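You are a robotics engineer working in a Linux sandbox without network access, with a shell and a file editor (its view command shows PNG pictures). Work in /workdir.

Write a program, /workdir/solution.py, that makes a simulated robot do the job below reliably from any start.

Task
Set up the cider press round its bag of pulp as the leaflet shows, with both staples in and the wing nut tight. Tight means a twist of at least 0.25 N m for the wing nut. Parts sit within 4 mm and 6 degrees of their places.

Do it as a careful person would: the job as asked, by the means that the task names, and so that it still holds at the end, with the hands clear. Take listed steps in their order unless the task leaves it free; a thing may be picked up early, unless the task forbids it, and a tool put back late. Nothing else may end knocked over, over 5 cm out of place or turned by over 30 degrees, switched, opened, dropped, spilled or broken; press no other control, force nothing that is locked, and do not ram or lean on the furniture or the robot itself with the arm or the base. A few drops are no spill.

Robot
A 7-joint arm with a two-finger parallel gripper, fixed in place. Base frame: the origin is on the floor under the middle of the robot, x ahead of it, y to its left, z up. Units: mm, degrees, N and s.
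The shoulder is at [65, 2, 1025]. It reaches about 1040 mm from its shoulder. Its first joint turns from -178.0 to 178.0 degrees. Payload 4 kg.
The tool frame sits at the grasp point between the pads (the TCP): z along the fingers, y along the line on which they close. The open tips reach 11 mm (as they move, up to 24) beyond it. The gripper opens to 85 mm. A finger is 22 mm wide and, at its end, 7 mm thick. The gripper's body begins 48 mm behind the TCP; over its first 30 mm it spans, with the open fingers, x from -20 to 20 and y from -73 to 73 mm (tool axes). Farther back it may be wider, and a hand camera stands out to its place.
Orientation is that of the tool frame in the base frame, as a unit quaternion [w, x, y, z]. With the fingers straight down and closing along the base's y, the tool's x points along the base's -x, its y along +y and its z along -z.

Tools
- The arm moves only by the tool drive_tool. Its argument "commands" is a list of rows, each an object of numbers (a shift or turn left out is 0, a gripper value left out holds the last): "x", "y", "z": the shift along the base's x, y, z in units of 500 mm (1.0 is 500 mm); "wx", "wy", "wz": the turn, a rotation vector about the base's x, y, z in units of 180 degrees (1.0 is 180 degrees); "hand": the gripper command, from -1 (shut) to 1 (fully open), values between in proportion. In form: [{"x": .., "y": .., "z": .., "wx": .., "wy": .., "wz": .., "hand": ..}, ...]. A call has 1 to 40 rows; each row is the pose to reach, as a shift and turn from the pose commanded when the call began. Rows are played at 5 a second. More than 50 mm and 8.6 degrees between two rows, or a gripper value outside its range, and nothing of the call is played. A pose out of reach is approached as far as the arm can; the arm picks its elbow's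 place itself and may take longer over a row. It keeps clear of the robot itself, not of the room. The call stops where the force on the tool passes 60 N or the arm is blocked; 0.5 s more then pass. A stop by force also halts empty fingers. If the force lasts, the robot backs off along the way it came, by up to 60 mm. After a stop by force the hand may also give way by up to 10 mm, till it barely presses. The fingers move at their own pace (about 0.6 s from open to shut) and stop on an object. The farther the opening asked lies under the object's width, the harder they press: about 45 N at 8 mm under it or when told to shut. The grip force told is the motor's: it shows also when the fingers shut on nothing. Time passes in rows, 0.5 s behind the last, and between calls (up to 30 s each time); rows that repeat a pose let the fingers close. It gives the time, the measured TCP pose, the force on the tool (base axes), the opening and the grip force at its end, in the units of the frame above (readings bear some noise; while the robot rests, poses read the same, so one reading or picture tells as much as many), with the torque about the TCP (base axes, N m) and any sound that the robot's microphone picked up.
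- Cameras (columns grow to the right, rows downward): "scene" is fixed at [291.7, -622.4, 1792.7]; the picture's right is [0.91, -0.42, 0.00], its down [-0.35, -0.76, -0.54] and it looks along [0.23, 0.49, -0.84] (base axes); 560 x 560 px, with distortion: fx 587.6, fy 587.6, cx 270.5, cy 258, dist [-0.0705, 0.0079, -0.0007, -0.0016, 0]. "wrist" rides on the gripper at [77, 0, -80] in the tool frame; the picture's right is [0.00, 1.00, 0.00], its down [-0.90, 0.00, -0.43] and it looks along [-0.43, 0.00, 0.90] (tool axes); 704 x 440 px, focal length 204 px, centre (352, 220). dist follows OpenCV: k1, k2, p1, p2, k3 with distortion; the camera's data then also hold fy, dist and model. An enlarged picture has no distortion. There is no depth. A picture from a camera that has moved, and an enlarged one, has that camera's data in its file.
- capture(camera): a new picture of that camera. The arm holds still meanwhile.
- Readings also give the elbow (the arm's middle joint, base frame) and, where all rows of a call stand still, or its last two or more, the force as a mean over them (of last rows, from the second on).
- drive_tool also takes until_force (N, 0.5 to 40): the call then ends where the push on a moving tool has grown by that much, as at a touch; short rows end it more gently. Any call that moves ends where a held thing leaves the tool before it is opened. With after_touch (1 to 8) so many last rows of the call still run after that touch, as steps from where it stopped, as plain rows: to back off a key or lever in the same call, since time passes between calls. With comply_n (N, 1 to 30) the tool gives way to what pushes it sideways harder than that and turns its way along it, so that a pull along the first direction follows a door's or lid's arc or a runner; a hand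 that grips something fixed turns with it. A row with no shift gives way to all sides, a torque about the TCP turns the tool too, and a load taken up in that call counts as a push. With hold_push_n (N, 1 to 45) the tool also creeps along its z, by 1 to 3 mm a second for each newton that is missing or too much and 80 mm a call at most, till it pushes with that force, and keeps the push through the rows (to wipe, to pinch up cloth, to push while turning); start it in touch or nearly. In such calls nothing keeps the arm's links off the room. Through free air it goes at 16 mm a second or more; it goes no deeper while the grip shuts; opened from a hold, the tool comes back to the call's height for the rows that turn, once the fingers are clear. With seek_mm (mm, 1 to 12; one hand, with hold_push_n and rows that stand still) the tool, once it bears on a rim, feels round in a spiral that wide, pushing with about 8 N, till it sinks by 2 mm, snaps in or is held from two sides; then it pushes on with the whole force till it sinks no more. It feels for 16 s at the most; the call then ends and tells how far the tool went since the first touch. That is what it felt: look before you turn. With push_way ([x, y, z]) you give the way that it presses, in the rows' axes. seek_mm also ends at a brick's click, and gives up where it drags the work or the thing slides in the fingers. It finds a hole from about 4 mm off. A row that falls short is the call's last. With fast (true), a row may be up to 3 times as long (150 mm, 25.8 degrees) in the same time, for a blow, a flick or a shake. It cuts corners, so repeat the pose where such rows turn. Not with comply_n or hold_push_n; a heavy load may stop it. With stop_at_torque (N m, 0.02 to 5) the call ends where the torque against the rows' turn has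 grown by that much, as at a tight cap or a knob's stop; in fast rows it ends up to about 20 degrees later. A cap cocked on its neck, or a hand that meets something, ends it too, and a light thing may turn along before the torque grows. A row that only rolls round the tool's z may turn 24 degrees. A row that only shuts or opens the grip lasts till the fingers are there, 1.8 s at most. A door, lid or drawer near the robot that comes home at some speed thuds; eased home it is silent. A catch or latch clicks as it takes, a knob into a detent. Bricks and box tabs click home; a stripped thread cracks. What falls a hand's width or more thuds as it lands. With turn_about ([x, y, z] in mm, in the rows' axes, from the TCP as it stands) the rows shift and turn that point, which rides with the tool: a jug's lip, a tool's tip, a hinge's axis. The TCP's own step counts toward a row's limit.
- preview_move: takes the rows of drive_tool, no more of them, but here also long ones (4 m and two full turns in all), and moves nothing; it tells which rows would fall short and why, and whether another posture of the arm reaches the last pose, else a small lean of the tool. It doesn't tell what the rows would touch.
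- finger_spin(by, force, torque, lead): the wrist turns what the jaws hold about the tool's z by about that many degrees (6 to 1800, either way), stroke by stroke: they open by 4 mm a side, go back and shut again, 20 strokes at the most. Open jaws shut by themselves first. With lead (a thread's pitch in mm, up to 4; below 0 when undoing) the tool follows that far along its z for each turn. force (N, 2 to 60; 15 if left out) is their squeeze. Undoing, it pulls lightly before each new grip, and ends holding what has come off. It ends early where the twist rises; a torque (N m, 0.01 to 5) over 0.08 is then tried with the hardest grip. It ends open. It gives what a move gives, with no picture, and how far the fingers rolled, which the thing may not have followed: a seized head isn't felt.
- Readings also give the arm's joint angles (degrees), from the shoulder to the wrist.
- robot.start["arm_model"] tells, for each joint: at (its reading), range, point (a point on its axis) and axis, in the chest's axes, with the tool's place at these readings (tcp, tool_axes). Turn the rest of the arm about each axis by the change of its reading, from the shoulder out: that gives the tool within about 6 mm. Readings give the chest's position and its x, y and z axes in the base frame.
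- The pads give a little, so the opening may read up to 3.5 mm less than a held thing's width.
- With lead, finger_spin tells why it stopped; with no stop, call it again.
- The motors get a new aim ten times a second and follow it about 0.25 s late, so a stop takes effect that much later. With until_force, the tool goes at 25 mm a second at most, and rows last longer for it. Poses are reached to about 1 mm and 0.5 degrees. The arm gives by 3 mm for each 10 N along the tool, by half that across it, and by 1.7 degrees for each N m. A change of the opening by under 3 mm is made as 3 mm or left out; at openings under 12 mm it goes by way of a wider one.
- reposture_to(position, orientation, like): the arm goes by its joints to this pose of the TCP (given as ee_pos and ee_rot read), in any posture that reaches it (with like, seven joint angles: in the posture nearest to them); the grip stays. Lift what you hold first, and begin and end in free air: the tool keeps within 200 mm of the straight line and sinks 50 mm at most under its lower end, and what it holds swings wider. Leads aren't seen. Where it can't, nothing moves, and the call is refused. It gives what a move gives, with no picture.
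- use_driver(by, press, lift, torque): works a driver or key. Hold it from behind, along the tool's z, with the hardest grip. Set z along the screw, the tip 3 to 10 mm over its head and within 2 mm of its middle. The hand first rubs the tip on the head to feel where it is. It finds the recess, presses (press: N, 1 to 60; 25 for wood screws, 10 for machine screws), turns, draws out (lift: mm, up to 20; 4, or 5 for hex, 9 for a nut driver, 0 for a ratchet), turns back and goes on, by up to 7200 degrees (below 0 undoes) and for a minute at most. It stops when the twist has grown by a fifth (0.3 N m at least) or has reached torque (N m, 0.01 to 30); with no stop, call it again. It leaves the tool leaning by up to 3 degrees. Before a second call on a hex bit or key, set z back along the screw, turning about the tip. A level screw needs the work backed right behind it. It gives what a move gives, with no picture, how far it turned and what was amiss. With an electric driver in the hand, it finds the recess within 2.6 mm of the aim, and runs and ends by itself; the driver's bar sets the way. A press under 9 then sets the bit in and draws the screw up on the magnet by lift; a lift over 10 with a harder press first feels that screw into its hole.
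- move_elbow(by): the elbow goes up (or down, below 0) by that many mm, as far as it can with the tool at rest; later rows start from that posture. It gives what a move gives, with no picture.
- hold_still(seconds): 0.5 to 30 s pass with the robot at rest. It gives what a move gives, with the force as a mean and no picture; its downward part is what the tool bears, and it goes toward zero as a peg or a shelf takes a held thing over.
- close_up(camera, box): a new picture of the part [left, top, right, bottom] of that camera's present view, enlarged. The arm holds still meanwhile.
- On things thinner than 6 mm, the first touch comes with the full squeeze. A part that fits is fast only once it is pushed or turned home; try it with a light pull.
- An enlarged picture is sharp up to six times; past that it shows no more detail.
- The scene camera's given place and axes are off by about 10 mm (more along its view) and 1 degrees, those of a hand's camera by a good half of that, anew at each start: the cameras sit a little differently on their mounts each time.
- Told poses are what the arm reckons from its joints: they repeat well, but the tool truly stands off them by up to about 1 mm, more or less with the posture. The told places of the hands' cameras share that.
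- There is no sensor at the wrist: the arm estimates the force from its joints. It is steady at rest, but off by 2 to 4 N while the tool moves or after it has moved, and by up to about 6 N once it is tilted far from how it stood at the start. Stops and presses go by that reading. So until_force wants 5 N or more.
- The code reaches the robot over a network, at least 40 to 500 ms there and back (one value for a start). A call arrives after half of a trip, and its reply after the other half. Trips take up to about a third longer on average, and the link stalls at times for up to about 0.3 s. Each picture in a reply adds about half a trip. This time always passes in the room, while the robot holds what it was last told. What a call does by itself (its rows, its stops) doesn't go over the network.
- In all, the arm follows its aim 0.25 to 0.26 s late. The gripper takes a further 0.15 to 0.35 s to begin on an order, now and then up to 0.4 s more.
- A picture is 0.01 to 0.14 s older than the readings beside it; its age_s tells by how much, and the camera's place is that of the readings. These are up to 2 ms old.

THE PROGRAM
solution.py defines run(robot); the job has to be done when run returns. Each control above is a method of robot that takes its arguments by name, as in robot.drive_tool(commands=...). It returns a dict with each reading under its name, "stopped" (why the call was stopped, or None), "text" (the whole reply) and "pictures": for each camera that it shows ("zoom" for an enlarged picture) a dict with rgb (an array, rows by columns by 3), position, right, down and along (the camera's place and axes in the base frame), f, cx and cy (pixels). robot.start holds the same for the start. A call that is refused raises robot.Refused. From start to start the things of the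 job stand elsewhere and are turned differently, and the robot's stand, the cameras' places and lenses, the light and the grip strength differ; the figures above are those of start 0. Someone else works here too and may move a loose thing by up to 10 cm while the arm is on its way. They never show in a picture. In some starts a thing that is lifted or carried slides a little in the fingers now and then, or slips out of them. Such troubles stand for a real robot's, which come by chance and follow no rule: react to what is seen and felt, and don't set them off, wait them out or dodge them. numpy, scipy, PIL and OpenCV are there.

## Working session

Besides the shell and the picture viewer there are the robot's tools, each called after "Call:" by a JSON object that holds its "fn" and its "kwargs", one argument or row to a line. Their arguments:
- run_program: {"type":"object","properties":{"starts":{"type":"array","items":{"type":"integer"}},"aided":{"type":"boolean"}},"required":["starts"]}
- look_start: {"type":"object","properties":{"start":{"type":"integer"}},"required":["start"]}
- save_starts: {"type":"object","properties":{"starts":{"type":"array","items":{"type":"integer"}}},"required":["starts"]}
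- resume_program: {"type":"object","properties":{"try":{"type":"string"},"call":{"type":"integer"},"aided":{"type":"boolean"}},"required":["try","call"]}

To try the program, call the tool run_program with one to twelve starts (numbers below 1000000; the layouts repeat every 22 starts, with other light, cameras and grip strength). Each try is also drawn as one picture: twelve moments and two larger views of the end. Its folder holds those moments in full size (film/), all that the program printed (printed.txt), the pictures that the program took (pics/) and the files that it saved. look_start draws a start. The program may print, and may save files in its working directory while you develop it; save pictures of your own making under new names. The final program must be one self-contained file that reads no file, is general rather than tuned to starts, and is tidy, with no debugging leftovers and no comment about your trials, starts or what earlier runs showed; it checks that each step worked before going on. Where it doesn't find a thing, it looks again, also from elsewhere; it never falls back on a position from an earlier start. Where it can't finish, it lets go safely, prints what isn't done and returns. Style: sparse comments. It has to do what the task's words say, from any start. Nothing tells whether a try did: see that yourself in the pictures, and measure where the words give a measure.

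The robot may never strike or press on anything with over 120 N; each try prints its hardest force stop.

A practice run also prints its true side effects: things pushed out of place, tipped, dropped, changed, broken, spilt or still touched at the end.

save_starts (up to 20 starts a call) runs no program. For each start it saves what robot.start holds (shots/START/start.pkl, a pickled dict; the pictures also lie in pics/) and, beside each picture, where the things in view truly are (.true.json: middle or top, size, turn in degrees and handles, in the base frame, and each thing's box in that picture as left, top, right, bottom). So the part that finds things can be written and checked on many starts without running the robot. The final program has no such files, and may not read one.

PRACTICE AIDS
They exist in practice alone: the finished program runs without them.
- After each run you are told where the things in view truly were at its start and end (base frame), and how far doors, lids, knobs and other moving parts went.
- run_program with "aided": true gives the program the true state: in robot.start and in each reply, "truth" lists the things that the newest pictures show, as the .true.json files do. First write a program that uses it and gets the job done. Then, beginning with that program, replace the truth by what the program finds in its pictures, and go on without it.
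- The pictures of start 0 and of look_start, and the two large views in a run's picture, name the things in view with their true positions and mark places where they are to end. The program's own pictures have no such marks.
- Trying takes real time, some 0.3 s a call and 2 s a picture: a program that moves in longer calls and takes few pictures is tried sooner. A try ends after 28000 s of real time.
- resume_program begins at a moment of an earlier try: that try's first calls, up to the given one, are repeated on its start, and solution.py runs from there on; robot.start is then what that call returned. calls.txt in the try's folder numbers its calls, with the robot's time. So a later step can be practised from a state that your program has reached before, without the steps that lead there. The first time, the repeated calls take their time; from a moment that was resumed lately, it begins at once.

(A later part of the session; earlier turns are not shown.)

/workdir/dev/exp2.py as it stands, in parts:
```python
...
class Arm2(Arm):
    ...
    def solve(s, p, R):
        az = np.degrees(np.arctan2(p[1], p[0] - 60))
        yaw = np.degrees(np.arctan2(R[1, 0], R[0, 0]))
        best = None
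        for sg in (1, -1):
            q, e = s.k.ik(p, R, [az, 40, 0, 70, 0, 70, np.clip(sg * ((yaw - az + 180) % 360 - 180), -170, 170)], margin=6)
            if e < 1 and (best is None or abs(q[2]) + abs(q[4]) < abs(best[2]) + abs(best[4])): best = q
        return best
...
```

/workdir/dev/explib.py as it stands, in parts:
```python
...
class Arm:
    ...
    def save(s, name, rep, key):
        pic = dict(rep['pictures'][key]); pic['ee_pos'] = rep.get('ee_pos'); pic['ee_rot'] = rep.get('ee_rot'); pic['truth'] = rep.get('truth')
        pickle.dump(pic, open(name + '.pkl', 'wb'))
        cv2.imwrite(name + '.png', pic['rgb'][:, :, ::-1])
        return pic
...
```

Call:
{"fn": "run_program", "kwargs": {
  "starts": [7],
  "aided": true
}}

```text
start 7: the program ran to its end; ended at 229 s after 79 calls; force stops 0; side effects: none; picture: runs/007_start7/film.png
truly, at the start (base frame, mm): basket half middle [719.0, -127.0, 791.0], turned 55.0 degrees; locking staple middle [397.0, -180.0, 772.0], turned -90.0 degrees; half lid middle [517.0, -232.0, 757.0], turned 77.0 degrees; notched block middle [401.0, 329.0, 753.0], turned -78.0 degrees; plain block middle [594.0, 305.0, 752.0], turned 179.0 degrees; basket half middle [585.0, 214.0, 791.0], turned 82.0 degrees; locking staple middle [397.0, 180.0, 772.0], turned -90.0 degrees; half lid middle [408.0, -385.0, 757.0], turned 112.0 degrees; notched block middle [453.0, 320.0, 753.0], turned -90.0 degrees; plain block middle [649.0, 414.0, 752.0], turned 51.0 degrees; pressure plate middle [550.0, -466.0, 751.0], turned 164.0 degrees; wing nut middle [630.0, -347.0, 758.0], turned 58.0 degrees
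truly, at the end (base frame, mm): basket half middle [719.0, -127.0, 791.0], turned 55.0 degrees; locking staple middle [397.0, -180.0, 772.0], turned -90.0 degrees; half lid middle [517.0, -232.0, 757.0], turned 77.0 degrees; notched block middle [401.0, 329.0, 753.0], turned -78.0 degrees; plain block middle [594.0, 305.0, 752.0], turned 179.0 degrees; basket half middle [585.0, 214.0, 791.0], turned 82.0 degrees; locking staple middle [397.0, 180.0, 772.0], turned -90.0 degrees; half lid middle [408.0, -385.0, 757.0], turned 112.0 degrees; notched block middle [453.0, 320.0, 753.0], turned -90.0 degrees; plain block middle [649.0, 414.0, 752.0], turned 51.0 degrees; pressure plate middle [550.0, -466.0, 751.0], turned 164.0 degrees; wing nut middle [630.0, -347.0, 758.0], turned 58.0 degrees; leaflet middle [815.0, 304.0, 873.0], turned -90.0 degrees
-0.  90.   0.  50. -94.] [-54.8, 39.4, 2.2, 90.3, -2.0, 50.4, -92.0] 147.8
jump [ 408. -458.  840.] [408.1, -457.7, 839.6] None [-53.  47.   0.  75.  -0.  59. -37.] [-52.4, 46.9, 0.9, 74.4, -0.9, 58.9, -36.2] 151.5
jump [ 479.9 -372.3  840. ] [479.9, -372.0, 839.9] None [-42.  45.  -0.  78.   0.  57.  52.] [-42.2, 45.1, -1.0, 78.2, 0.8, 56.6, 51.1] 156.8
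jump [ 473. -466.  840.] [472.9, -466.8, 840.3] None [-48.  53.   0.  61.  -0.  66.  49.] [-47.9, 53.0, 1.6, 61.1, -1.4, 65.9, 49.6] 158.5
jump [ 550. -389.  840.] [550.2, -389.4, 840.2] None [-38.  53.   0.  60.  -0.  66. -51.] [-38.3, 53.4, 0.6, 60.3, -0.6, 66.3, -50.9] 164.4
jump [ 486.8 -502.5  830. ] [486.7, -502.2, 829.7] None [ -50.   59.    1.   49.   -0.   71. -100.] [-49.0, 59.3, 2.3, 49.4, -2.2, 71.5, -99.1] 167.7
no ik [ 550. -539.  830.]
jump [ 553. -347.  850.] [553.0, -347.0, 850.5] None [-35.  50.   0.  66.  -0.  64.  35.] [-35.6, 49.5, -0.9, 66.7, 1.1, 63.7, 34.5] 175.4
jump [ 630. -270.  850.] [629.7, -270.0, 849.8] None [-25.  54.   0.  58.  -0.  68. -64.] [-24.4, 53.4, 2.4, 58.3, -2.1, 68.3, -63.2] 181.3
jump [ 593.5 -410.2  840. ] [592.9, -410.9, 839.6] None [-37.  61.   1.  43.  -1.  76. -82.] [-37.7, 61.3, 0.3, 43.0, -0.4, 75.9, -81.9] 183.3
no ik [ 691.90751102 -385.68410629  840.        ]
jump [ 500. -300. 1050.] [499.5, -300.1, 1049.9] None [-34.  31.  -0.  63.   0.  86.   4.] [-35.0, 31.2, -1.0, 63.4, 0.5, 85.2, 3.9] 188.6
jump [ 450.  300. 1050.] [449.6, 300.7, 1050.2] None [ 37.  25.  -0.  73.   0.  82. -37.] [36.5, 25.6, -1.7, 72.7, 0.8, 81.8, -38.1] 192.5
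jump [348. 325. 850.] [347.7, 324.6, 849.9] None [ 48.  31.  -1. 105.   0.  44. -49.] [47.5, 30.9, -1.1, 105.2, 0.7, 43.9, -48.9] 195.2
jump [425. 248. 850.] [424.6, 248.1, 850.3] None [ 34.  32.  -1. 104.   0.  45.  56.] [33.3, 31.6, -1.0, 103.8, 0.6, 44.7, 55.4] 201.3
jump [425. 398. 840.] [424.8, 397.8, 840.0] None [47. 43. -0. 83.  0. 54. 43.] [46.6, 42.7, -1.3, 83.2, 1.1, 54.1, 41.8] 203.3
jump [353.1 337.7 840. ] [353.5, 337.4, 840.6] None [ 49.  33.  -0. 103.   0.  44. 121.] [47.0, 33.1, -2.5, 103.2, 1.7, 43.5, 119.8] 208.1
jump [572. 414. 850.] [572.1, 414.3, 849.5] None [ 39.  58.   1.  48.  -0.  74. -39.] [39.2, 58.1, 1.1, 48.1, -1.0, 73.9, -38.3] 217.0
jump [649. 337. 850.] [649.2, 336.8, 850.4] None [30. 62.  1. 40. -1. 78. 61.] [29.6, 61.8, -0.5, 40.0, 0.6, 78.2, 59.9] 222.8
jump [ 450.  300. 1050.] [449.8, 300.0, 1050.0] None [ 37.  25.  -0.  73.   0.  82. -37.] [37.3, 25.5, 0.1, 72.7, -0.3, 81.9, -36.9] 228.6
```

```bash
cd /workdir && ls runs/007_start7/*.pkl | xargs -n1 basename | tr '\n' ' '; head -20 runs/007_start7/printed.txt; cat > dev/mont.py <<'EOF'
import sys
from PIL import Image, ImageDraw
import os
def mont(files, out, cols=2, scale=1.0):
    ims=[Image.open(f).convert('RGB') for f in files]
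    w=int(max(i.size[0] for i in ims)*scale); h=int(max(i.size[1] for i in ims)*scale)
    W=Image.new('RGB',(w*cols,h*((len(ims)+cols-1)//cols)))
    for i,(im,f) in enumerate(zip(ims,files)):
        im=im.resize((int(im.size[0]*scale),int(im.size[1]*scale)),Image.LANCZOS)
        ImageDraw.Draw(im).text((3,3),os.path.basename(f),fill=(255,255,0))
        W.paste(im,((i%cols)*w,(i//cols)*h))
    W.save(out)
if __name__=='__main__':
    mont(sys.argv[4:],sys.argv[1],int(sys.argv[2]),float(sys.argv[3]))
EOF
cd runs/007_start7; python3 ../../dev/mont.py /tmp/a.png 2 1 press_0_0.png press_0_90.png press_250_60.png press_250_120.png; python3 ../../dev/mont.py /tmp/b.png 2 1 half*.png
```

```text
half_0_-90.pkl half_0_0.pkl half_0_90.pkl half_190_-90.pkl half_190_120.pkl half_190_210.pkl half_190_60.pkl lid_0_-90.pkl lid_0_0.pkl lid_150_-150.pkl lid_150_-90.pkl lid_150_10.pkl notched_0_0.pkl notched_0_90.pkl notched_150_170.pkl notched_150_90.pkl nut_0_-90.pkl nut_0_0.pkl nut_150_-120.pkl plain_0_0.pkl plain_0_90.pkl plate_0_-90.pkl plate_0_0.pkl plate_150_-150.pkl press_0_-90.pkl press_0_0.pkl press_0_90.pkl press_250_-120.pkl press_250_-60.pkl press_250_0.pkl press_250_120.pkl press_250_60.pkl staple_0_0.pkl staple_0_90.pkl staple_170_-135.pkl staple_170_-30.pkl staple_170_-90.pkl w0.pkl jump [ 500.    0. 1100.] [499.6, -0.2, 1100.3] None [-0. 17. -0. 76.  0. 87.  0.] [-0.2, 17.4, 0.2, 75.6, -0.2, 87.0, 0.6] 7.2
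time: 7.2
ee_pos: [499.6, -0.2, 1100.3]
ee_rot: [-0.001, 1.0, 0.002, -0.001]
contact_force: [-0.5, 1.1, 1.0]
torque: [-0.03, -0.19, 0.04]
finger_gap: 85.0
gripper_force: 0.0
joint angles: [-0.2, 17.4, 0.2, 75.6, -0.2, 87.0, 0.6]
elbow: [186.0, -6.2, 1426.0]
chest position: [-0.2, 0.0, 1024.9]
chest axes: [[1.0, 0.0, 0.0], [0.0, 1.0, 0.0], [0.0, 0.0, 1.0]]
jump [ 443.    0. 1020.] [443.0, -0.6, 1020.2] None [-1. 12. -1. 98.  0. 70.  0.] [-0.6, 12.0, -0.2, 97.9, -0.1, 70.1, 0.6] 9.3
jump [ 520.  -77. 1020.] [519.9, -76.9, 1019.6] None [-10.  23.  -0.  82.   0.  75. 100.] [-11.4, 23.1, -2.5, 82.2, 0.9, 74.9, 98.8] 15.2
jump [ 520.   77. 1020.] [520.1, 76.7, 1020.1] None [  9.  23.  -0.  82.   0.  75. -99.] [10.7, 23.0, 2.1, 82.3, -0.8, 75.0, -98.3] 26.0
jump [ 693.    0. 1000.] [692.9, -0.5, 1000.2] None [ 0. 49.  1. 39. -0. 92.  0.] [-0.4, 49.4, -0.7, 38.6, 0.5, 92.1, -0.1] 31.9
jump [ 606.5  149.8 1000. ] [606.2, 150.3, 1000.6] None [15. 38.  0. 61. -0. 81. 45.] [15.5, 37.4, 0.3, 61.6, 0.0, 80.9, 44.7] 35.1
jump [ 433.5  149.8 1000. ] [433.7, 150.0, 1000.6] None [21. 16. -1. 97.  0. 67. 98.] [18.6, 15.6, -4.0, 97.0, 1.2, 67.4, 97.3] 38.7
jump [ 433.5 -149.8 1000. ] [433.5, -150.2, 1000.2] None [-23.  15.  -1.  97.   0.  67. -98.] [-22.7, 15.5, -0.6, 97.0, -0.1, 67.5, -97.7] 49.4
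jump [ 606.5 -149.8 1000. ] [606.8, -149.8, 1000.1] None [-15.  38.   0.  62.  -0.  81. -45.] [-15.5, 37.7, 0.0, 61.1, -0.2, 81.4, -44.4] 53.0
```

View /tmp/a.png

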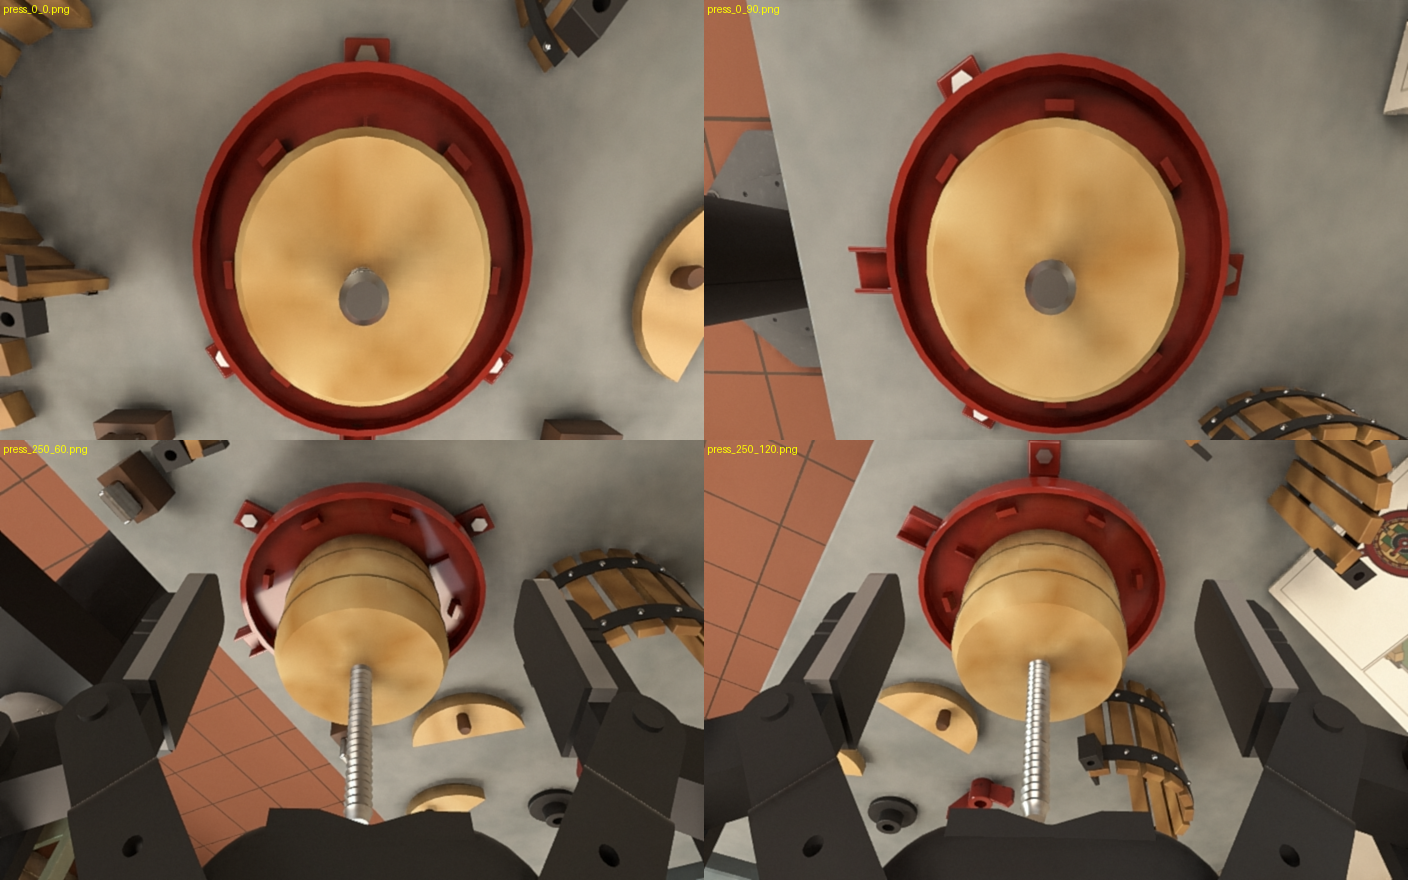

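View /tmp/b.png

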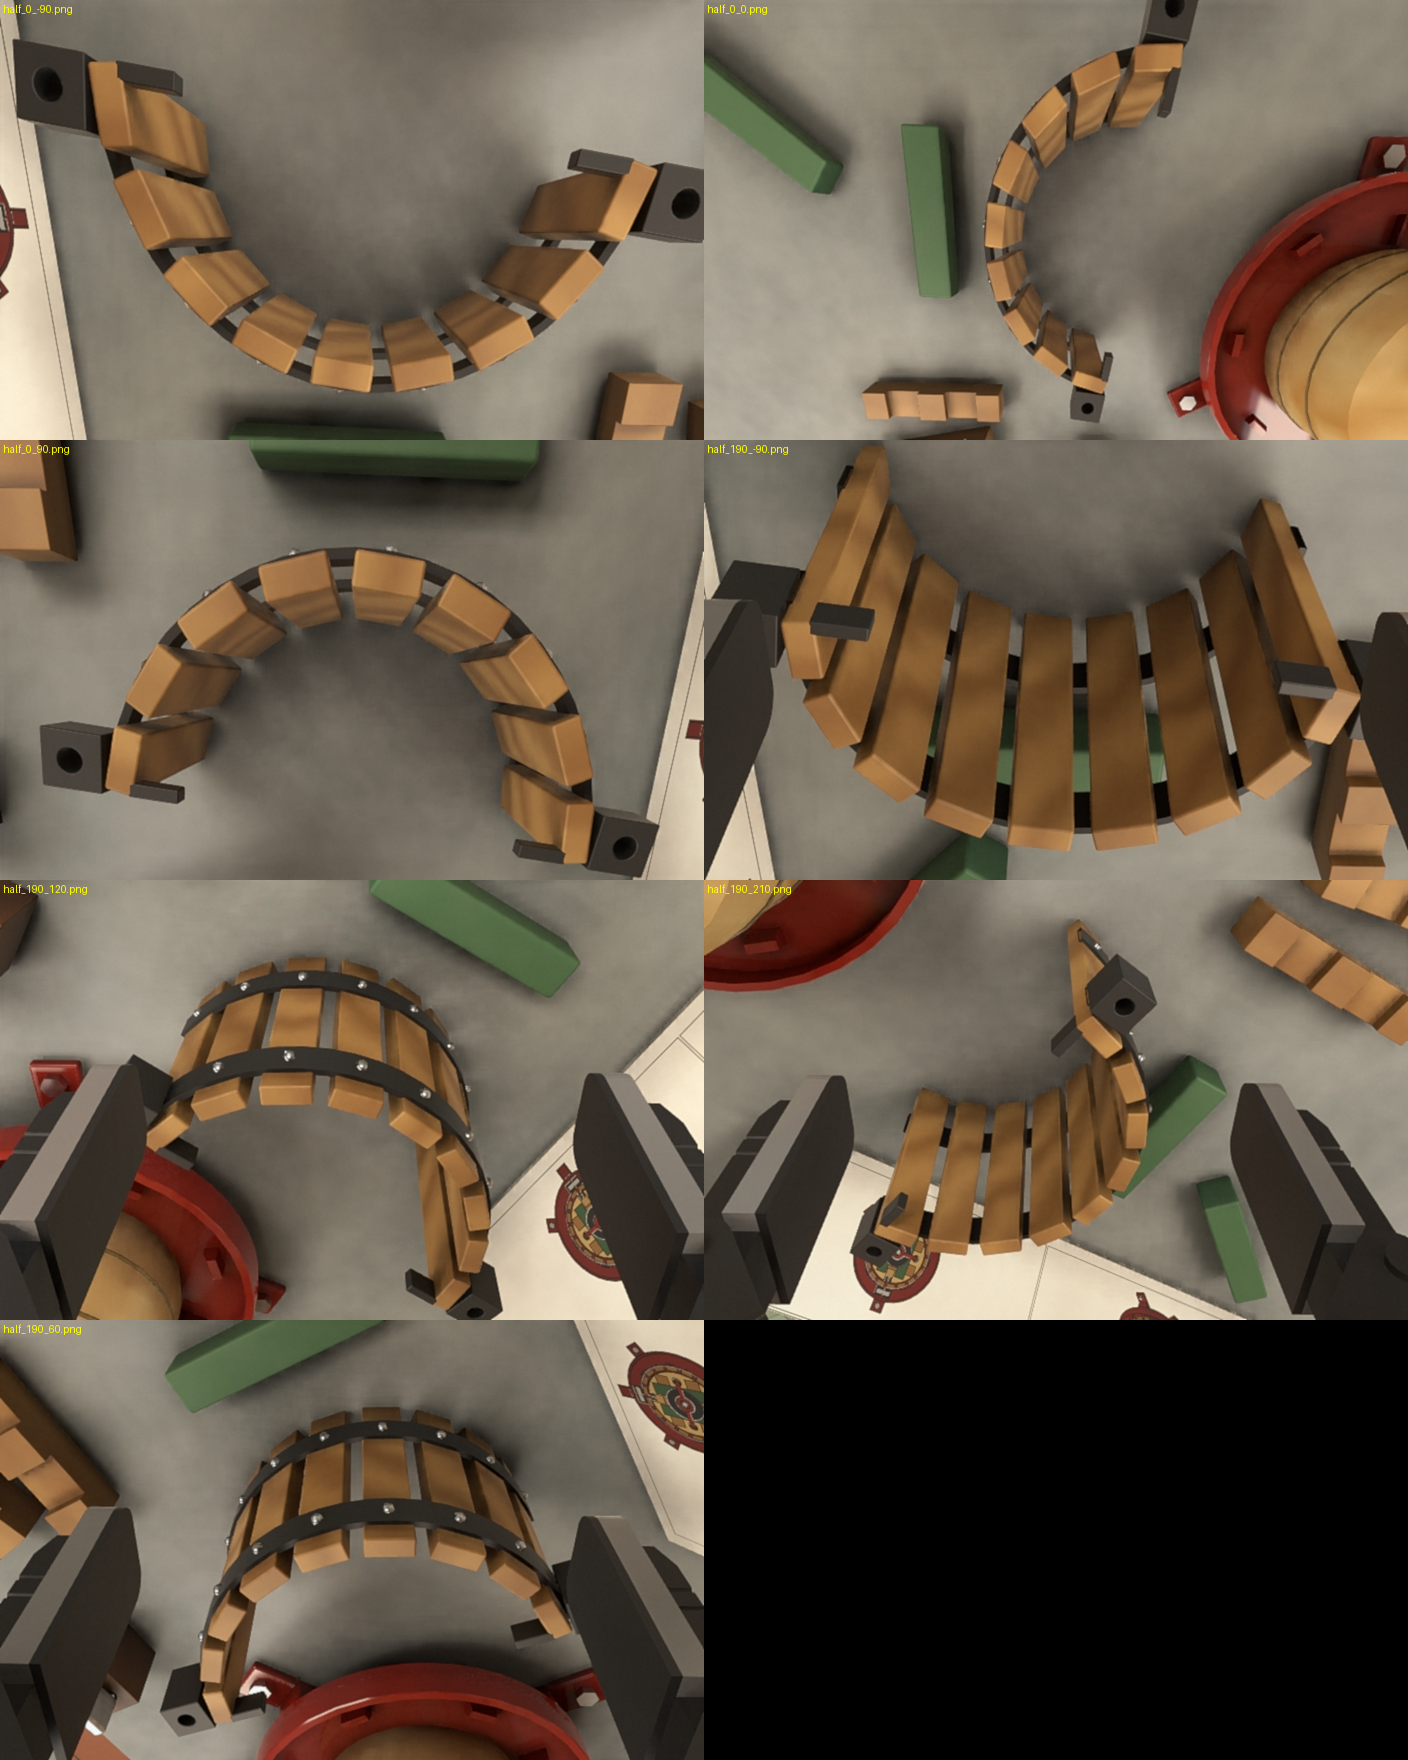

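```bash
cd /workdir/runs/007_start7; python3 ../../dev/mont.py /tmp/a.png 2 1 staple_0_0.png staple_170_-135.png staple_170_-90.png staple_170_-30.png lid_0_0.png lid_150_10.png;  python3 ../../dev/mont.py /tmp/b.png 2 1 plate_0_0.png plate_150_-150.png nut_0_0.png nut_150_-120.png notched_0_0.png notched_150_170.png
```

```text
(no output)
```

View /tmp/a.png

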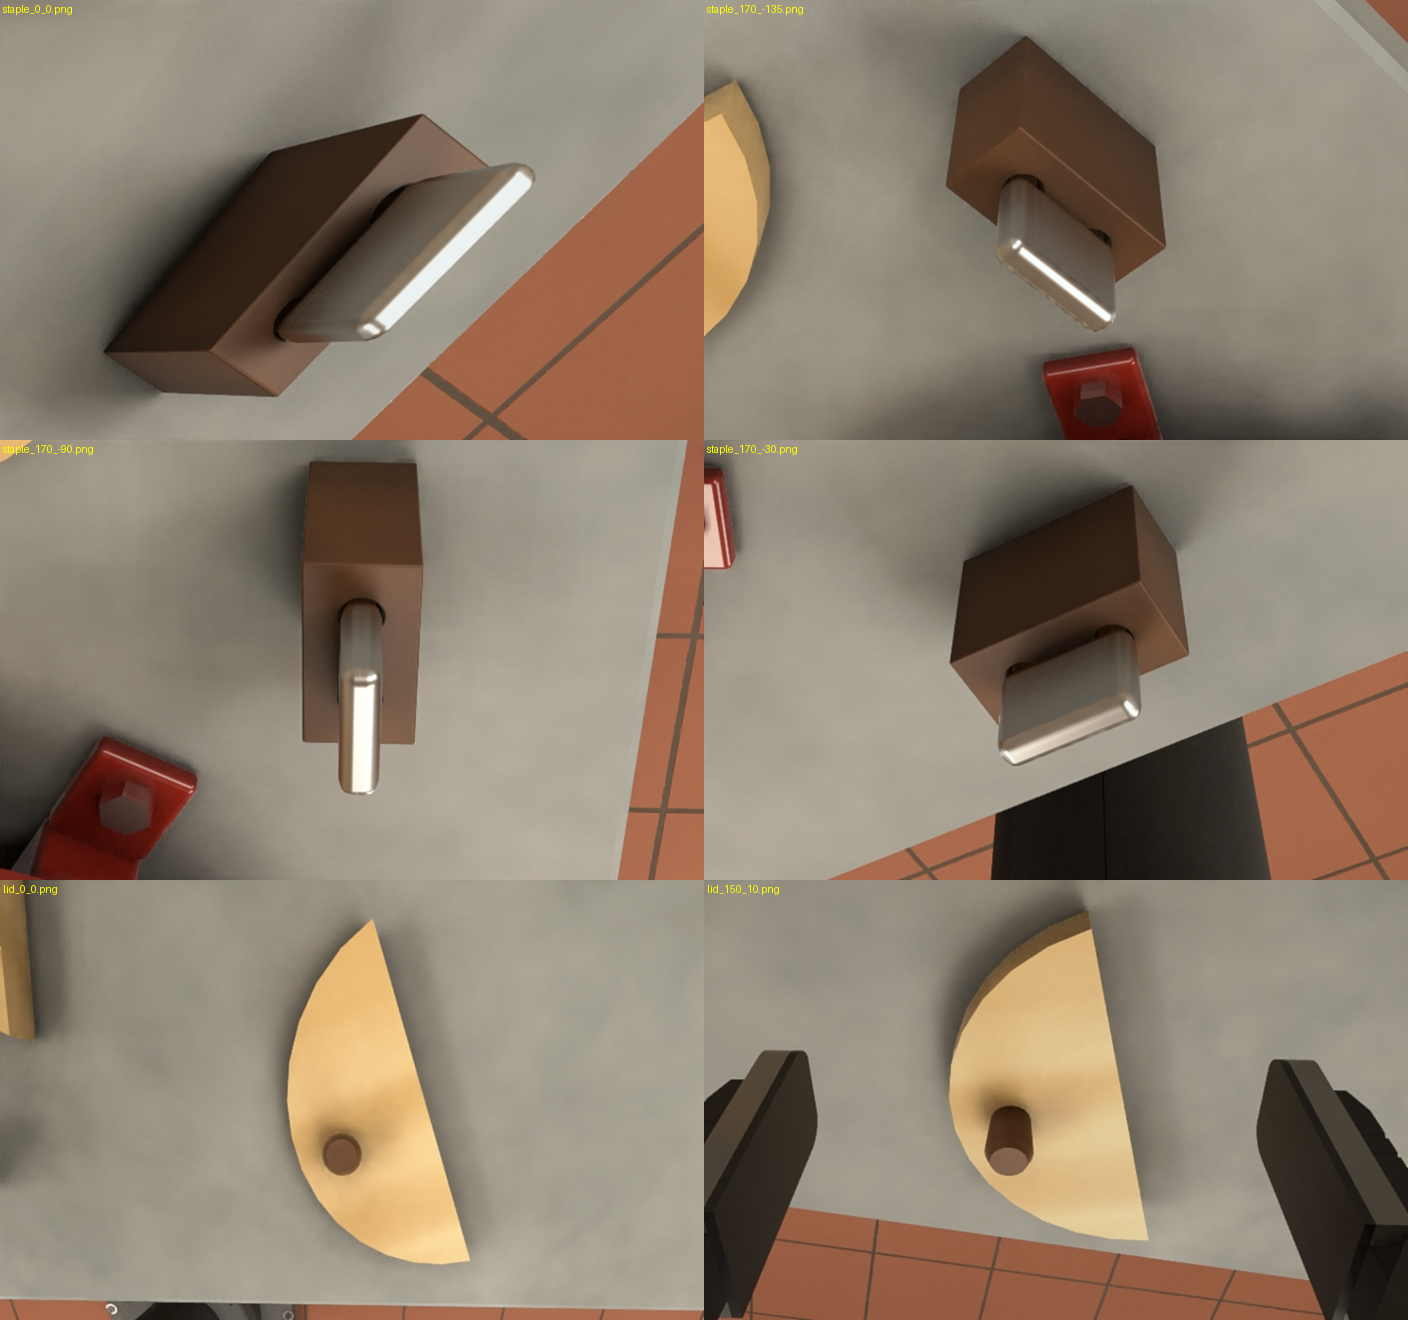

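View /tmp/b.png

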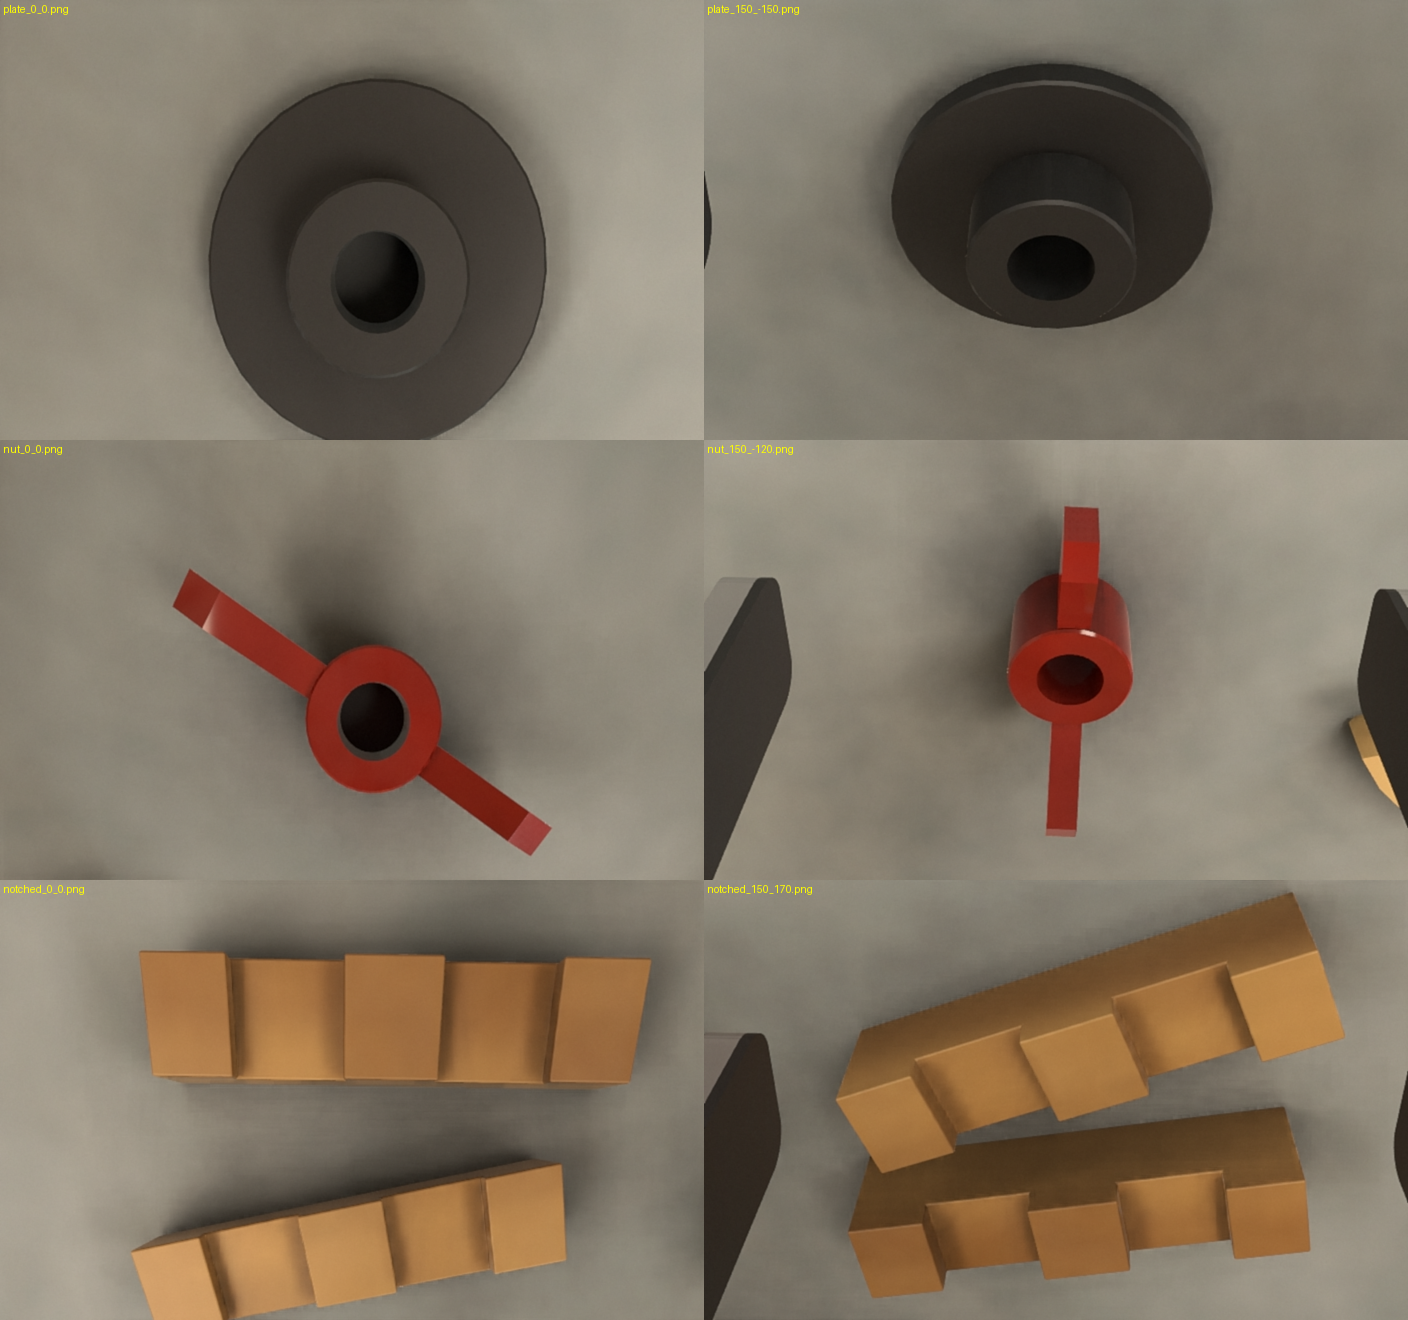

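```bash
cd /workdir && cat > dev/geo.py <<'EOF'
import numpy as np, cv2
from scipy.spatial.transform import Rotation as Rot


def unit(v):
    v = np.asarray(v, float)
    return v / np.maximum(np.linalg.norm(v, axis=-1, keepdims=True), 1e-9)


def pose(p=(0, 0, 0), yaw=0.0, rot=None):
    T = np.eye(4)
    T[:3, :3] = Rot.from_rotvec([0, 0, yaw] if rot is None else rot, degrees=True).as_matrix()
    T[:3, 3] = p
    return T


def apply(T, P):
    return np.asarray(P, float) @ T[:3, :3].T + T[:3, 3]


inv = np.linalg.inv


def prism(outline, z0, z1, top=None):
    top = outline if top is None else top
    return np.array([np.c_[outline, np.full(len(outline), z0)], np.c_[top, np.full(len(top), z1)]], float)


def box(x0, x1, y0, y1, z0, z1):
    return prism([(x0, y0), (x1, y0), (x1, y1), (x0, y1)], z0, z1)


def ring(r, x=0, y=0, n=32, a0=0, a1=None):
    a = np.radians(np.linspace(a0, a0 + 360, n, endpoint=False) if a1 is None else np.linspace(a0, a1, n))
    return np.c_[x + r * np.cos(a), y + r * np.sin(a)]


def drum(r, z0, z1, x=0, y=0, n=32, r_top=None):
    return prism(ring(r, x, y, n), z0, z1, ring(r_top or r, x, y, n))


def band(r0, r1, z0, z1, a0, a1, n):
    i, o = ring(r0, n=n + 1, a0=a0, a1=a1), ring(r1, n=n + 1, a0=a0, a1=a1)
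    return [prism([i[k], o[k], o[k + 1], i[k + 1]], z0, z1) for k in range(n)]


def turned(solid, yaw):
    return apply(pose(yaw=yaw), solid)


class Shape:
    def __init__(self, solids, marks=(), step=3.0):
        self.solids = solids
        planes, self.first, rows, base = [], [], [], 0
        for k, s in enumerate(list(solids) + list(marks)):
            n = s.shape[1]
            nxt = np.roll(np.arange(n), -1)
            mid = s.reshape(-1, 3).mean(0)
            N = unit(np.vstack([np.cross(s[0, nxt] - s[0], s[1] - s[0])] + [np.cross(f - mid, f[nxt] - mid).sum(0) for f in s]))
            at = np.vstack([s[0], s[0, 0], s[1, 0]])
            N *= np.sign(((at - mid) * N).sum(1))[:, None]
            if k < len(solids):
                self.first.append(sum(map(len, planes)))
                planes.append(np.c_[N, -(N * at).sum(1)])
            for i in range(n):
                edges = [(n + i, n + nxt[i], i, n + 1)]
                if k < len(solids):
                    edges += [(i, nxt[i], i, n), (i, n + i, i, (i - 1) % n)]
                for a, b, f, g in edges:
                    length = np.linalg.norm(s.reshape(-1, 3)[a] - s.reshape(-1, 3)[b])
                    m = int(round(length / step)) or int(a % n != b % n and length > 0.9)
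                    rows += [(base + a, base + b, (j + 0.5) / m, k >= len(solids), *N[f], *N[g]) for j in range(m)]
            base += 2 * n
        self.planes = np.vstack(planes).astype(np.float32)
        V = np.vstack([s.reshape(-1, 3) for s in list(solids) + list(marks)])
        rows = np.array(rows)
        a, b, t = V[rows[:, 0].astype(int)], V[rows[:, 1].astype(int)], rows[:, 2:3]
        P, N1, N2, mark = a + (b - a) * t, rows[:, 4:7], rows[:, 7:10], rows[:, 3] > 0
        keep = np.ones(len(P), bool)
        for f, g in ((N1, N2), (N2, N1)):
            beyond = P + 0.6 * unit(g - f * (f * g).sum(1, keepdims=True))
            keep &= ~(self.contains(beyond - 0.25 * f) & ~self.contains(beyond + 0.25 * f))
        keep = (keep & ~self.contains(P, -0.2)) | mark
        self.rows = rows[keep]
        self.P, self.T, self.N1, self.N2, self.mark = P[keep], unit(b - a)[keep], N1[keep], N2[keep], mark[keep]
        self.sharp = (self.N1 * self.N2).sum(1) < 0.85
        self.V = V

    def depth(self, P):
        d = P.astype(np.float32) @ self.planes[:, :3].T + self.planes[:, 3]
        return np.maximum.reduceat(d, self.first, axis=1).min(1)

    def contains(self, P, grow=0.0):
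        return self.depth(P) < grow

    def hides(self, P, eye, grow=-0.3):
        a = P.astype(np.float32) @ self.planes[:, :3].T + (self.planes[:, 3] - grow)
        b = (self.planes[:, :3] @ eye + self.planes[:, 3] - grow).astype(np.float32)
        t = a / np.where(a == b, 1e-6, a - b)
        enter = np.maximum.reduceat(np.where(b < a, t, 0), self.first, axis=1)
        leave = np.minimum.reduceat(np.where(b < a, 1, np.where(a > 0, -1, np.where(b > 0, t, 1))), self.first, axis=1)
        return (np.maximum(enter, 0) < np.minimum(leave, 1)).any(1)

    def visible(self, eye):
        f1, f2 = (((eye - self.P) * N).sum(1) > 0 for N in (self.N1, self.N2))
        i = np.flatnonzero(np.where(self.mark, f2, (f1 ^ f2) | (f1 & self.sharp)))
        return i[~self.hides(self.P[i], eye)]


class View:
    def __init__(self, pic):
        self.rgb = pic['rgb']
        self.h, self.w = self.rgb.shape[:2]
        self.f, self.c = pic['f'], np.array([pic['cx'], pic['cy']]) - 0.5
        self.told = np.eye(4)
        self.told[:3, :3] = Rot.from_matrix(np.array([pic['right'], pic['down'], pic['along']]).T).as_matrix()
        self.told[:3, 3] = pic['position']
        self.T = self.told.copy()
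        self.tone = cv2.GaussianBlur(np.log(self.rgb.astype(np.float32) + 25), (0, 0), 0.8)

    def project(self, P, T=None):
        Q = apply(inv(self.T if T is None else T), P)
        return self.c + self.f * Q[..., :2] / np.maximum(Q[..., 2:], 1)

    def ray(self, uv):
        uv = np.asarray(uv, float)
        return np.concatenate([(uv - self.c) / self.f, np.ones(uv.shape[:-1] + (1,))], -1) @ self.T[:3, :3].T

    def on_level(self, uv, z):
        d = self.ray(uv)
        return self.T[:3, 3] + d * (z - self.T[2, 3]) / d[..., 2:]

    def inside(self, uv, m=3):
        return (uv[..., 0] > m) & (uv[..., 1] > m) & (uv[..., 0] < self.w - 1 - m) & (uv[..., 1] < self.h - 1 - m)

    def edges(self, uv, normal, reach):
        k = np.arange(-int(reach) - 2, int(reach) + 3, dtype=np.float32)
        along = normal[:, ::-1] * [1, -1]
        strip = 0
        for s in (-1.5, 0, 1.5):
            xy = ((uv + s * along)[:, None] + k[None, :, None] * normal[:, None]).astype(np.float32)
            strip = strip + cv2.remap(self.tone, xy, None, cv2.INTER_LINEAR, borderMode=cv2.BORDER_REPLICATE) / 3
        g = np.linalg.norm(strip[:, 2:] - strip[:, :-2], axis=2)
        mid = g[:, 1:-1]
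        peak = (mid >= g[:, :-2]) & (mid >= g[:, 2:])
        j = (peak * np.sqrt(mid) * np.exp(-0.7 * (k[2:-2] / reach) ** 2)).argmax(1)
        r = np.arange(len(uv))
        a, b, c = g[r, j], g[r, j + 1], g[r, j + 2]
        shift = np.clip(0.5 * (a - c) / np.minimum(a - 2 * b + c, -1e-6), -0.5, 0.5)
        return k[2:-2][j] + shift, b * peak[r, j]
EOF
cat > dev/models0.py <<'EOF'
from geo import *
def plain(L=52,W=12,H=24): return [box(-L,L,-W,W,0,H)],[]
def notched(L=56,W=12,H=26,h=20,a=11,b=37):
    return [box(-L,L,-W,W,0,h),box(-L,-b,-W,W,h,H),box(-a,a,-W,W,h,H),box(b,L,-W,W,h,H)],[]
def plate(R=34,h=6,r=17,H=22,hole=9): return [drum(R,0,h),drum(r,h,H)],[drum(hole,H-.1,H)]
def lid(R=68,c=10,h=12,kx=47,kr=7,H=34):
    a=np.degrees(np.arccos(c/R)); return [prism(ring(R,n=17,a0=-a,a1=a),0,h),drum(kr,h,H,kx,n=16)],[]
def nut(r=16,h=24,hole=8.3,w=4,x1=48,x2=40,H=36,z1=30,z2=20,z0=6,z3=22):
    o=np.array([(15,z0),(x1,z2),(x1,z1),(x2,H),(15,z3)])
    wing=prism(o,-w,w)[:,:,[0,2,1]]
    return [drum(r,0,h),wing,turned(wing,180)],[drum(hole,h-.1,h)]
def holder(L=26,W=12,H=36,l=16,w=4,top=58): return [box(-L,L,-W,W,0,H),box(-l,l,-w,w,H,top)],[]
def half(ri=70,ro=78,sw=9.8,a0=9.5,H=102,hr=80,z0=12,z1=26,z2=76,z3=90,lx0=1.5,lx1=23,ly0=78,ly1=99,lz0=76,lz1=100,hx=12,hy=89,hole=4.5,fx0=2,fx1=6,fy0=56,fz0=90,fz1=100):
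    s=[turned(box(ri,ro,-sw,sw,0,H),a) for a in np.linspace(-90+a0,90-a0,10)]
    s+=band(ro,hr,z0,z1,-86,86,16)+band(ro,hr,z2,z3,-86,86,16)
    m=[]
    for k in (1,-1):
        s+=[box(lx0,lx1,k*ly0,k*ly1,lz0,lz1),box(fx0,fx1,k*fy0,k*ri,fz0,fz1)]
        m+=[drum(hole,lz1-.1,lz1,hx,k*hy,n=16)]
    return s,m
def press(R=108,Ri=102,zr=40,zf=26,zb=18,br=66,bt=61,bz=104,bs=98,sr=8,sz=196,st=6,sh=202,fx=132,fw=13,fz=5,bx=120,bh=10,bor=7.5,px=135,pw=14,pz=36,l0=82,l1=88,lw=9,lz=34,la=50,r0=68,r1=84,rw=1.2,rz=36):
    s=[drum(R,zb,zf,n=36),drum(br,zf,bs),drum(br,bs,bz,r_top=bt),drum(sr,bz,sz,n=24),drum(sr,sz,sh,n=24,r_top=st)]+band(Ri,R,zf,zr,0,360,36)
    for a in (0,120,240): s+=[turned(box(100,fx,-fw,fw,0,fz),a),turned(drum(bor,fz,bh,bx,n=6),a)]
    s+=[box(-px,-R,-pw,pw,zb,pz)]
    for a in (90-la,90,90+la):
        for k in (0,180): s+=[turned(box(l0,l1,-lw,lw,zf,lz),a+k)]
    for k in (0,180): s+=[turned(box(r0,r1,-rw,rw,zf,rz),k)]
    return s,[]
EOF
cat > dev/measure.py <<'EOF'
import pickle,glob,inspect,os,sys
from geo import *
import models0 as M
np.set_printoptions(suppress=True,precision=2,linewidth=160)
def load(pat): 
    out=[]
    for f in sorted(glob.glob(pat)):
        v=View(pickle.load(open(f,'rb'))); v.name=os.path.basename(f)[:-4]; out.append(v)
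    return out
def defaults(fn): return {k:p.default for k,p in inspect.signature(fn).parameters.items()}
def verts(fn,d):
    s,m=fn(**d); return np.vstack([x.reshape(-1,3) for x in list(s)+list(m)])
def fit(items,cal,free_cal,reaches,z0=740,viewfree=0,verbose=True):
    # items: dict(fn,dims,pose[x,y,yaw],views,free,posew)
    for reach in reaches:
        idx={};n=7
        for i,it in enumerate(items):
            idx[i]=n; n+=3+len(it['free'])
        vidx={}
        if viewfree:
            for it in items:
                for v in it['views']:
                    if id(v) not in vidx:
                        vidx[id(v)]=n; n+=3
                        if not hasattr(v,'off'): v.off=np.zeros(3)
        H=np.zeros((n,n)); g=np.zeros(n); stats=[]
        def camT(v,c,off=None): 
            T=v.told@pose(c[:3],rot=c[3:6]); T[:3,3]+=getattr(v,'off',0) if off is None else off; return T
        for i,it in enumerate(items):
            sh=Shape(*it['fn'](**it['dims']),step=it.get('step',2.5)); it['shape']=sh
            i0,i1,t=sh.rows[:,0].astype(int),sh.rows[:,1].astype(int),sh.rows[:,2:3]
            dP=[]
            for k in it['free']:
                V=verts(it['fn'],{**it['dims'],k:it['dims'][k]+0.05}); dP.append(V[i0]*(1-t)+V[i1]*t)
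            def objT(p,z=0): return pose([p[0],p[1],z0+cal[6]+z],p[2])
            T=objT(it['pose']); res=[]
            for v in it['views']:
                v.T=camT(v,cal)
                vis=sh.visible(apply(inv(T),v.T[:3,3]))
                uv=v.project(apply(T,sh.P[vis])); ok=v.inside(uv); vis=vis[ok]; uv=uv[ok]
                if len(vis)<5: continue
                W=apply(T,sh.P[vis])
                tg=v.project(apply(T,sh.P[vis]+0.5*sh.T[vis]))-uv; L=np.linalg.norm(tg,axis=1); nr=unit(tg)[:,::-1]*[1,-1]
                sc=v.f/np.median(apply(inv(v.T),W)[:,2])
                r,s=v.edges(uv,nr,max(2,reach*sc))
                w=np.clip(s/0.15,0,1)**2*np.clip(L/sc/0.25,0,1)/(1+(r/max(0.7,reach*sc*0.35))**2)**2
                J=np.zeros((len(vis),n)); f=lambda u:((u-uv)*nr).sum(1)/0.05
                if free_cal:
                    for k in range(6):
                        c=cal.copy(); c[k]+=0.05; J[:,k]=f(v.project(W,camT(v,c)))
                    J[:,6]=f(v.project(W+[0,0,.05]))
                for k in range(3):
                    p=np.array(it['pose'],float); p[k]+=0.05; J[:,idx[i]+k]=f(v.project(apply(objT(p),sh.P[vis])))
                    if viewfree: J[:,vidx[id(v)]+k]=f(v.project(W-0.05*np.eye(3)[k]))
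                for k,P in enumerate(dP): J[:,idx[i]+3+k]=f(v.project(apply(T,P[vis])))
                H+=J.T@(J*w[:,None]); g+=J.T@(w*r); res.append(np.c_[r/sc,w])
            res=np.vstack(res); stats.append(f"{it['fn'].__name__}:{np.median(np.abs(res[:,0])):.2f}/{res[:,1].mean():.2f}")
        H+=np.eye(n)*2
        H[6,6]+=3000; g[6]-=3000*cal[6]
        if viewfree:
            for it in items:
                for v in it['views']:
                    k=vidx[id(v)]
                    for j in range(3): H[k+j,k+j]+=viewfree; g[k+j]-=viewfree*v.off[j]
        d=np.linalg.solve(H,g); cal+=d[:7]
        done=set()
        for i,it in enumerate(items):
            it['pose']=np.array(it['pose'],float)+d[idx[i]:idx[i]+3]
            for k,name in enumerate(it['free']): it['dims'][name]+=float(np.clip(d[idx[i]+3+k],-reach,reach))
            if viewfree:
                for v in it['views']:
                    if id(v) not in done: v.off=v.off+d[vidx[id(v)]:vidx[id(v)]+3]; done.add(id(v))
    if verbose:
        print('cal',cal,' '.join(stats))
        for it in items: print(' ',it['fn'].__name__,it['pose'],', '.join(f"{k}={it['dims'][k]:.2f}" for k in it['free']))
def overlay(it,cal,z0=740,views=None):
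    sh=Shape(*it['fn'](**it['dims']),step=1.5); T=pose([it['pose'][0],it['pose'][1],z0+cal[6]],it['pose'][2]); out=[]
    for v in views or it['views']:
        v.T=v.told@pose(cal[:3],rot=cal[3:6]); v.T[:3,3]+=getattr(v,'off',0)
        im=np.ascontiguousarray((255*(v.rgb[:,:,::-1]/255.)**0.7).astype(np.uint8))
        for u in v.project(apply(T,sh.P[sh.visible(apply(inv(T),v.T[:3,3]))])):
            if 0<=u[0]<v.w-1 and 0<=u[1]<v.h-1: cv2.circle(im,(int(u[0]*16),int(u[1]*16)),12,(255,255,0),-1,cv2.LINE_AA,4)
        cv2.putText(im,v.name,(3,12),0,0.4,(0,255,255)); out.append(im)
    return out
def sheet(ims,path,cols=2):
    ims=list(ims)
    while len(ims)%cols: ims.append(ims[0]*0)
    cv2.imwrite(path,np.vstack([np.hstack(ims[i:i+cols]) for i in range(0,len(ims),cols)]))
def item(fn,p,views,free=(),**d): return dict(fn=fn,dims={**defaults(fn),**d},pose=np.array(p,float),views=views,free=list(free))
EOF
cd dev && cat > m1.py <<'EOF'
from measure import *
D='../runs/007_start7/'
nv=load(D+'notched*.pkl')
items=[item(M.notched,[401,329,-78],nv),item(M.notched,[453,320,-90],nv),item(M.plain,[649,414,51],load(D+'plain*.pkl')),item(M.plate,[550,-466,0],load(D+'plate*.pkl')),item(M.nut,[630,-347,58],load(D+'nut*.pkl'))]
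cal=np.zeros(7)
fit(items,cal,True,[10,10,8,8,6,6,4,4,3,3,2,2])
items[0]['free']=items[1]['free']=['h','a','b'];items[3]['free']=['h','r','hole']; items[4]['free']=list(items[4]['dims'])
items+=[item(M.holder,[397,-180,90],load(D+'staple*.pkl'),['L','W','H']),item(M.lid,[408+39*.375,-385-39*.927,112],load(D+'lid*.pkl'),['R','c','h','kx','kr'])]
fit(items,cal,True,[4,4,3,3,2,2,1.5,1.5,1,1,1])
pickle.dump((cal,[{k:it[k] for k in ('dims','pose')} for it in items]),open('/tmp/m1.pkl','wb'))
sheet([overlay(items[i],cal)[j] for i,j in ((0,2),(3,2),(4,2),(4,0),(5,2),(6,4))],'/tmp/a.png')
EOF
time python3 m1.py
```

```text
cal [-0.56 -3.42 -8.99 -0.14 -0.38 -0.8   0.  ] notched:0.16/0.77 notched:0.17/0.71 plain:0.39/0.46 plate:0.18/0.74 nut:0.15/0.78
  notched [401.49 329.68 -78.32] 
  notched [453.97 319.88 -90.18] 
  plain [649.16 413.08  51.08] 
  plate [ 549.65 -467.08    0.03] 
  nut [ 629.14 -347.86   57.7 ] 
cal [-0.73 -3.76 -8.88 -0.23 -0.33 -0.8  -0.  ] notched:0.12/0.65 notched:0.10/0.64 plain:0.13/0.50 plate:0.09/0.75 nut:0.13/0.67 holder:0.20/0.45 lid:0.15/0.60
  notched [401.45 329.71 -78.3 ] h=19.98, a=10.84, b=37.12
  notched [453.96 319.9  -90.13] h=19.90, a=10.83, b=37.06
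  plain [649.2  412.83  51.08] 
  plate [ 549.65 -467.03   -0.53] h=6.10, r=16.56, hole=8.70
  nut [ 629.18 -347.83   57.74] r=15.92, h=23.47, hole=8.23, w=3.93, x1=48.80, x2=40.00, H=36.07, z1=29.50, z2=19.61, z0=8.02, z3=22.61
  holder [ 396.79 -180.61   89.54] L=23.71, W=11.89, H=35.99
  lid [ 421.9  -421.19  112.05] R=67.44, c=9.41, h=16.34, kx=47.68, kr=7.42
real	0m2.324s
user	0m1.922s
sys	0m0.276s
```

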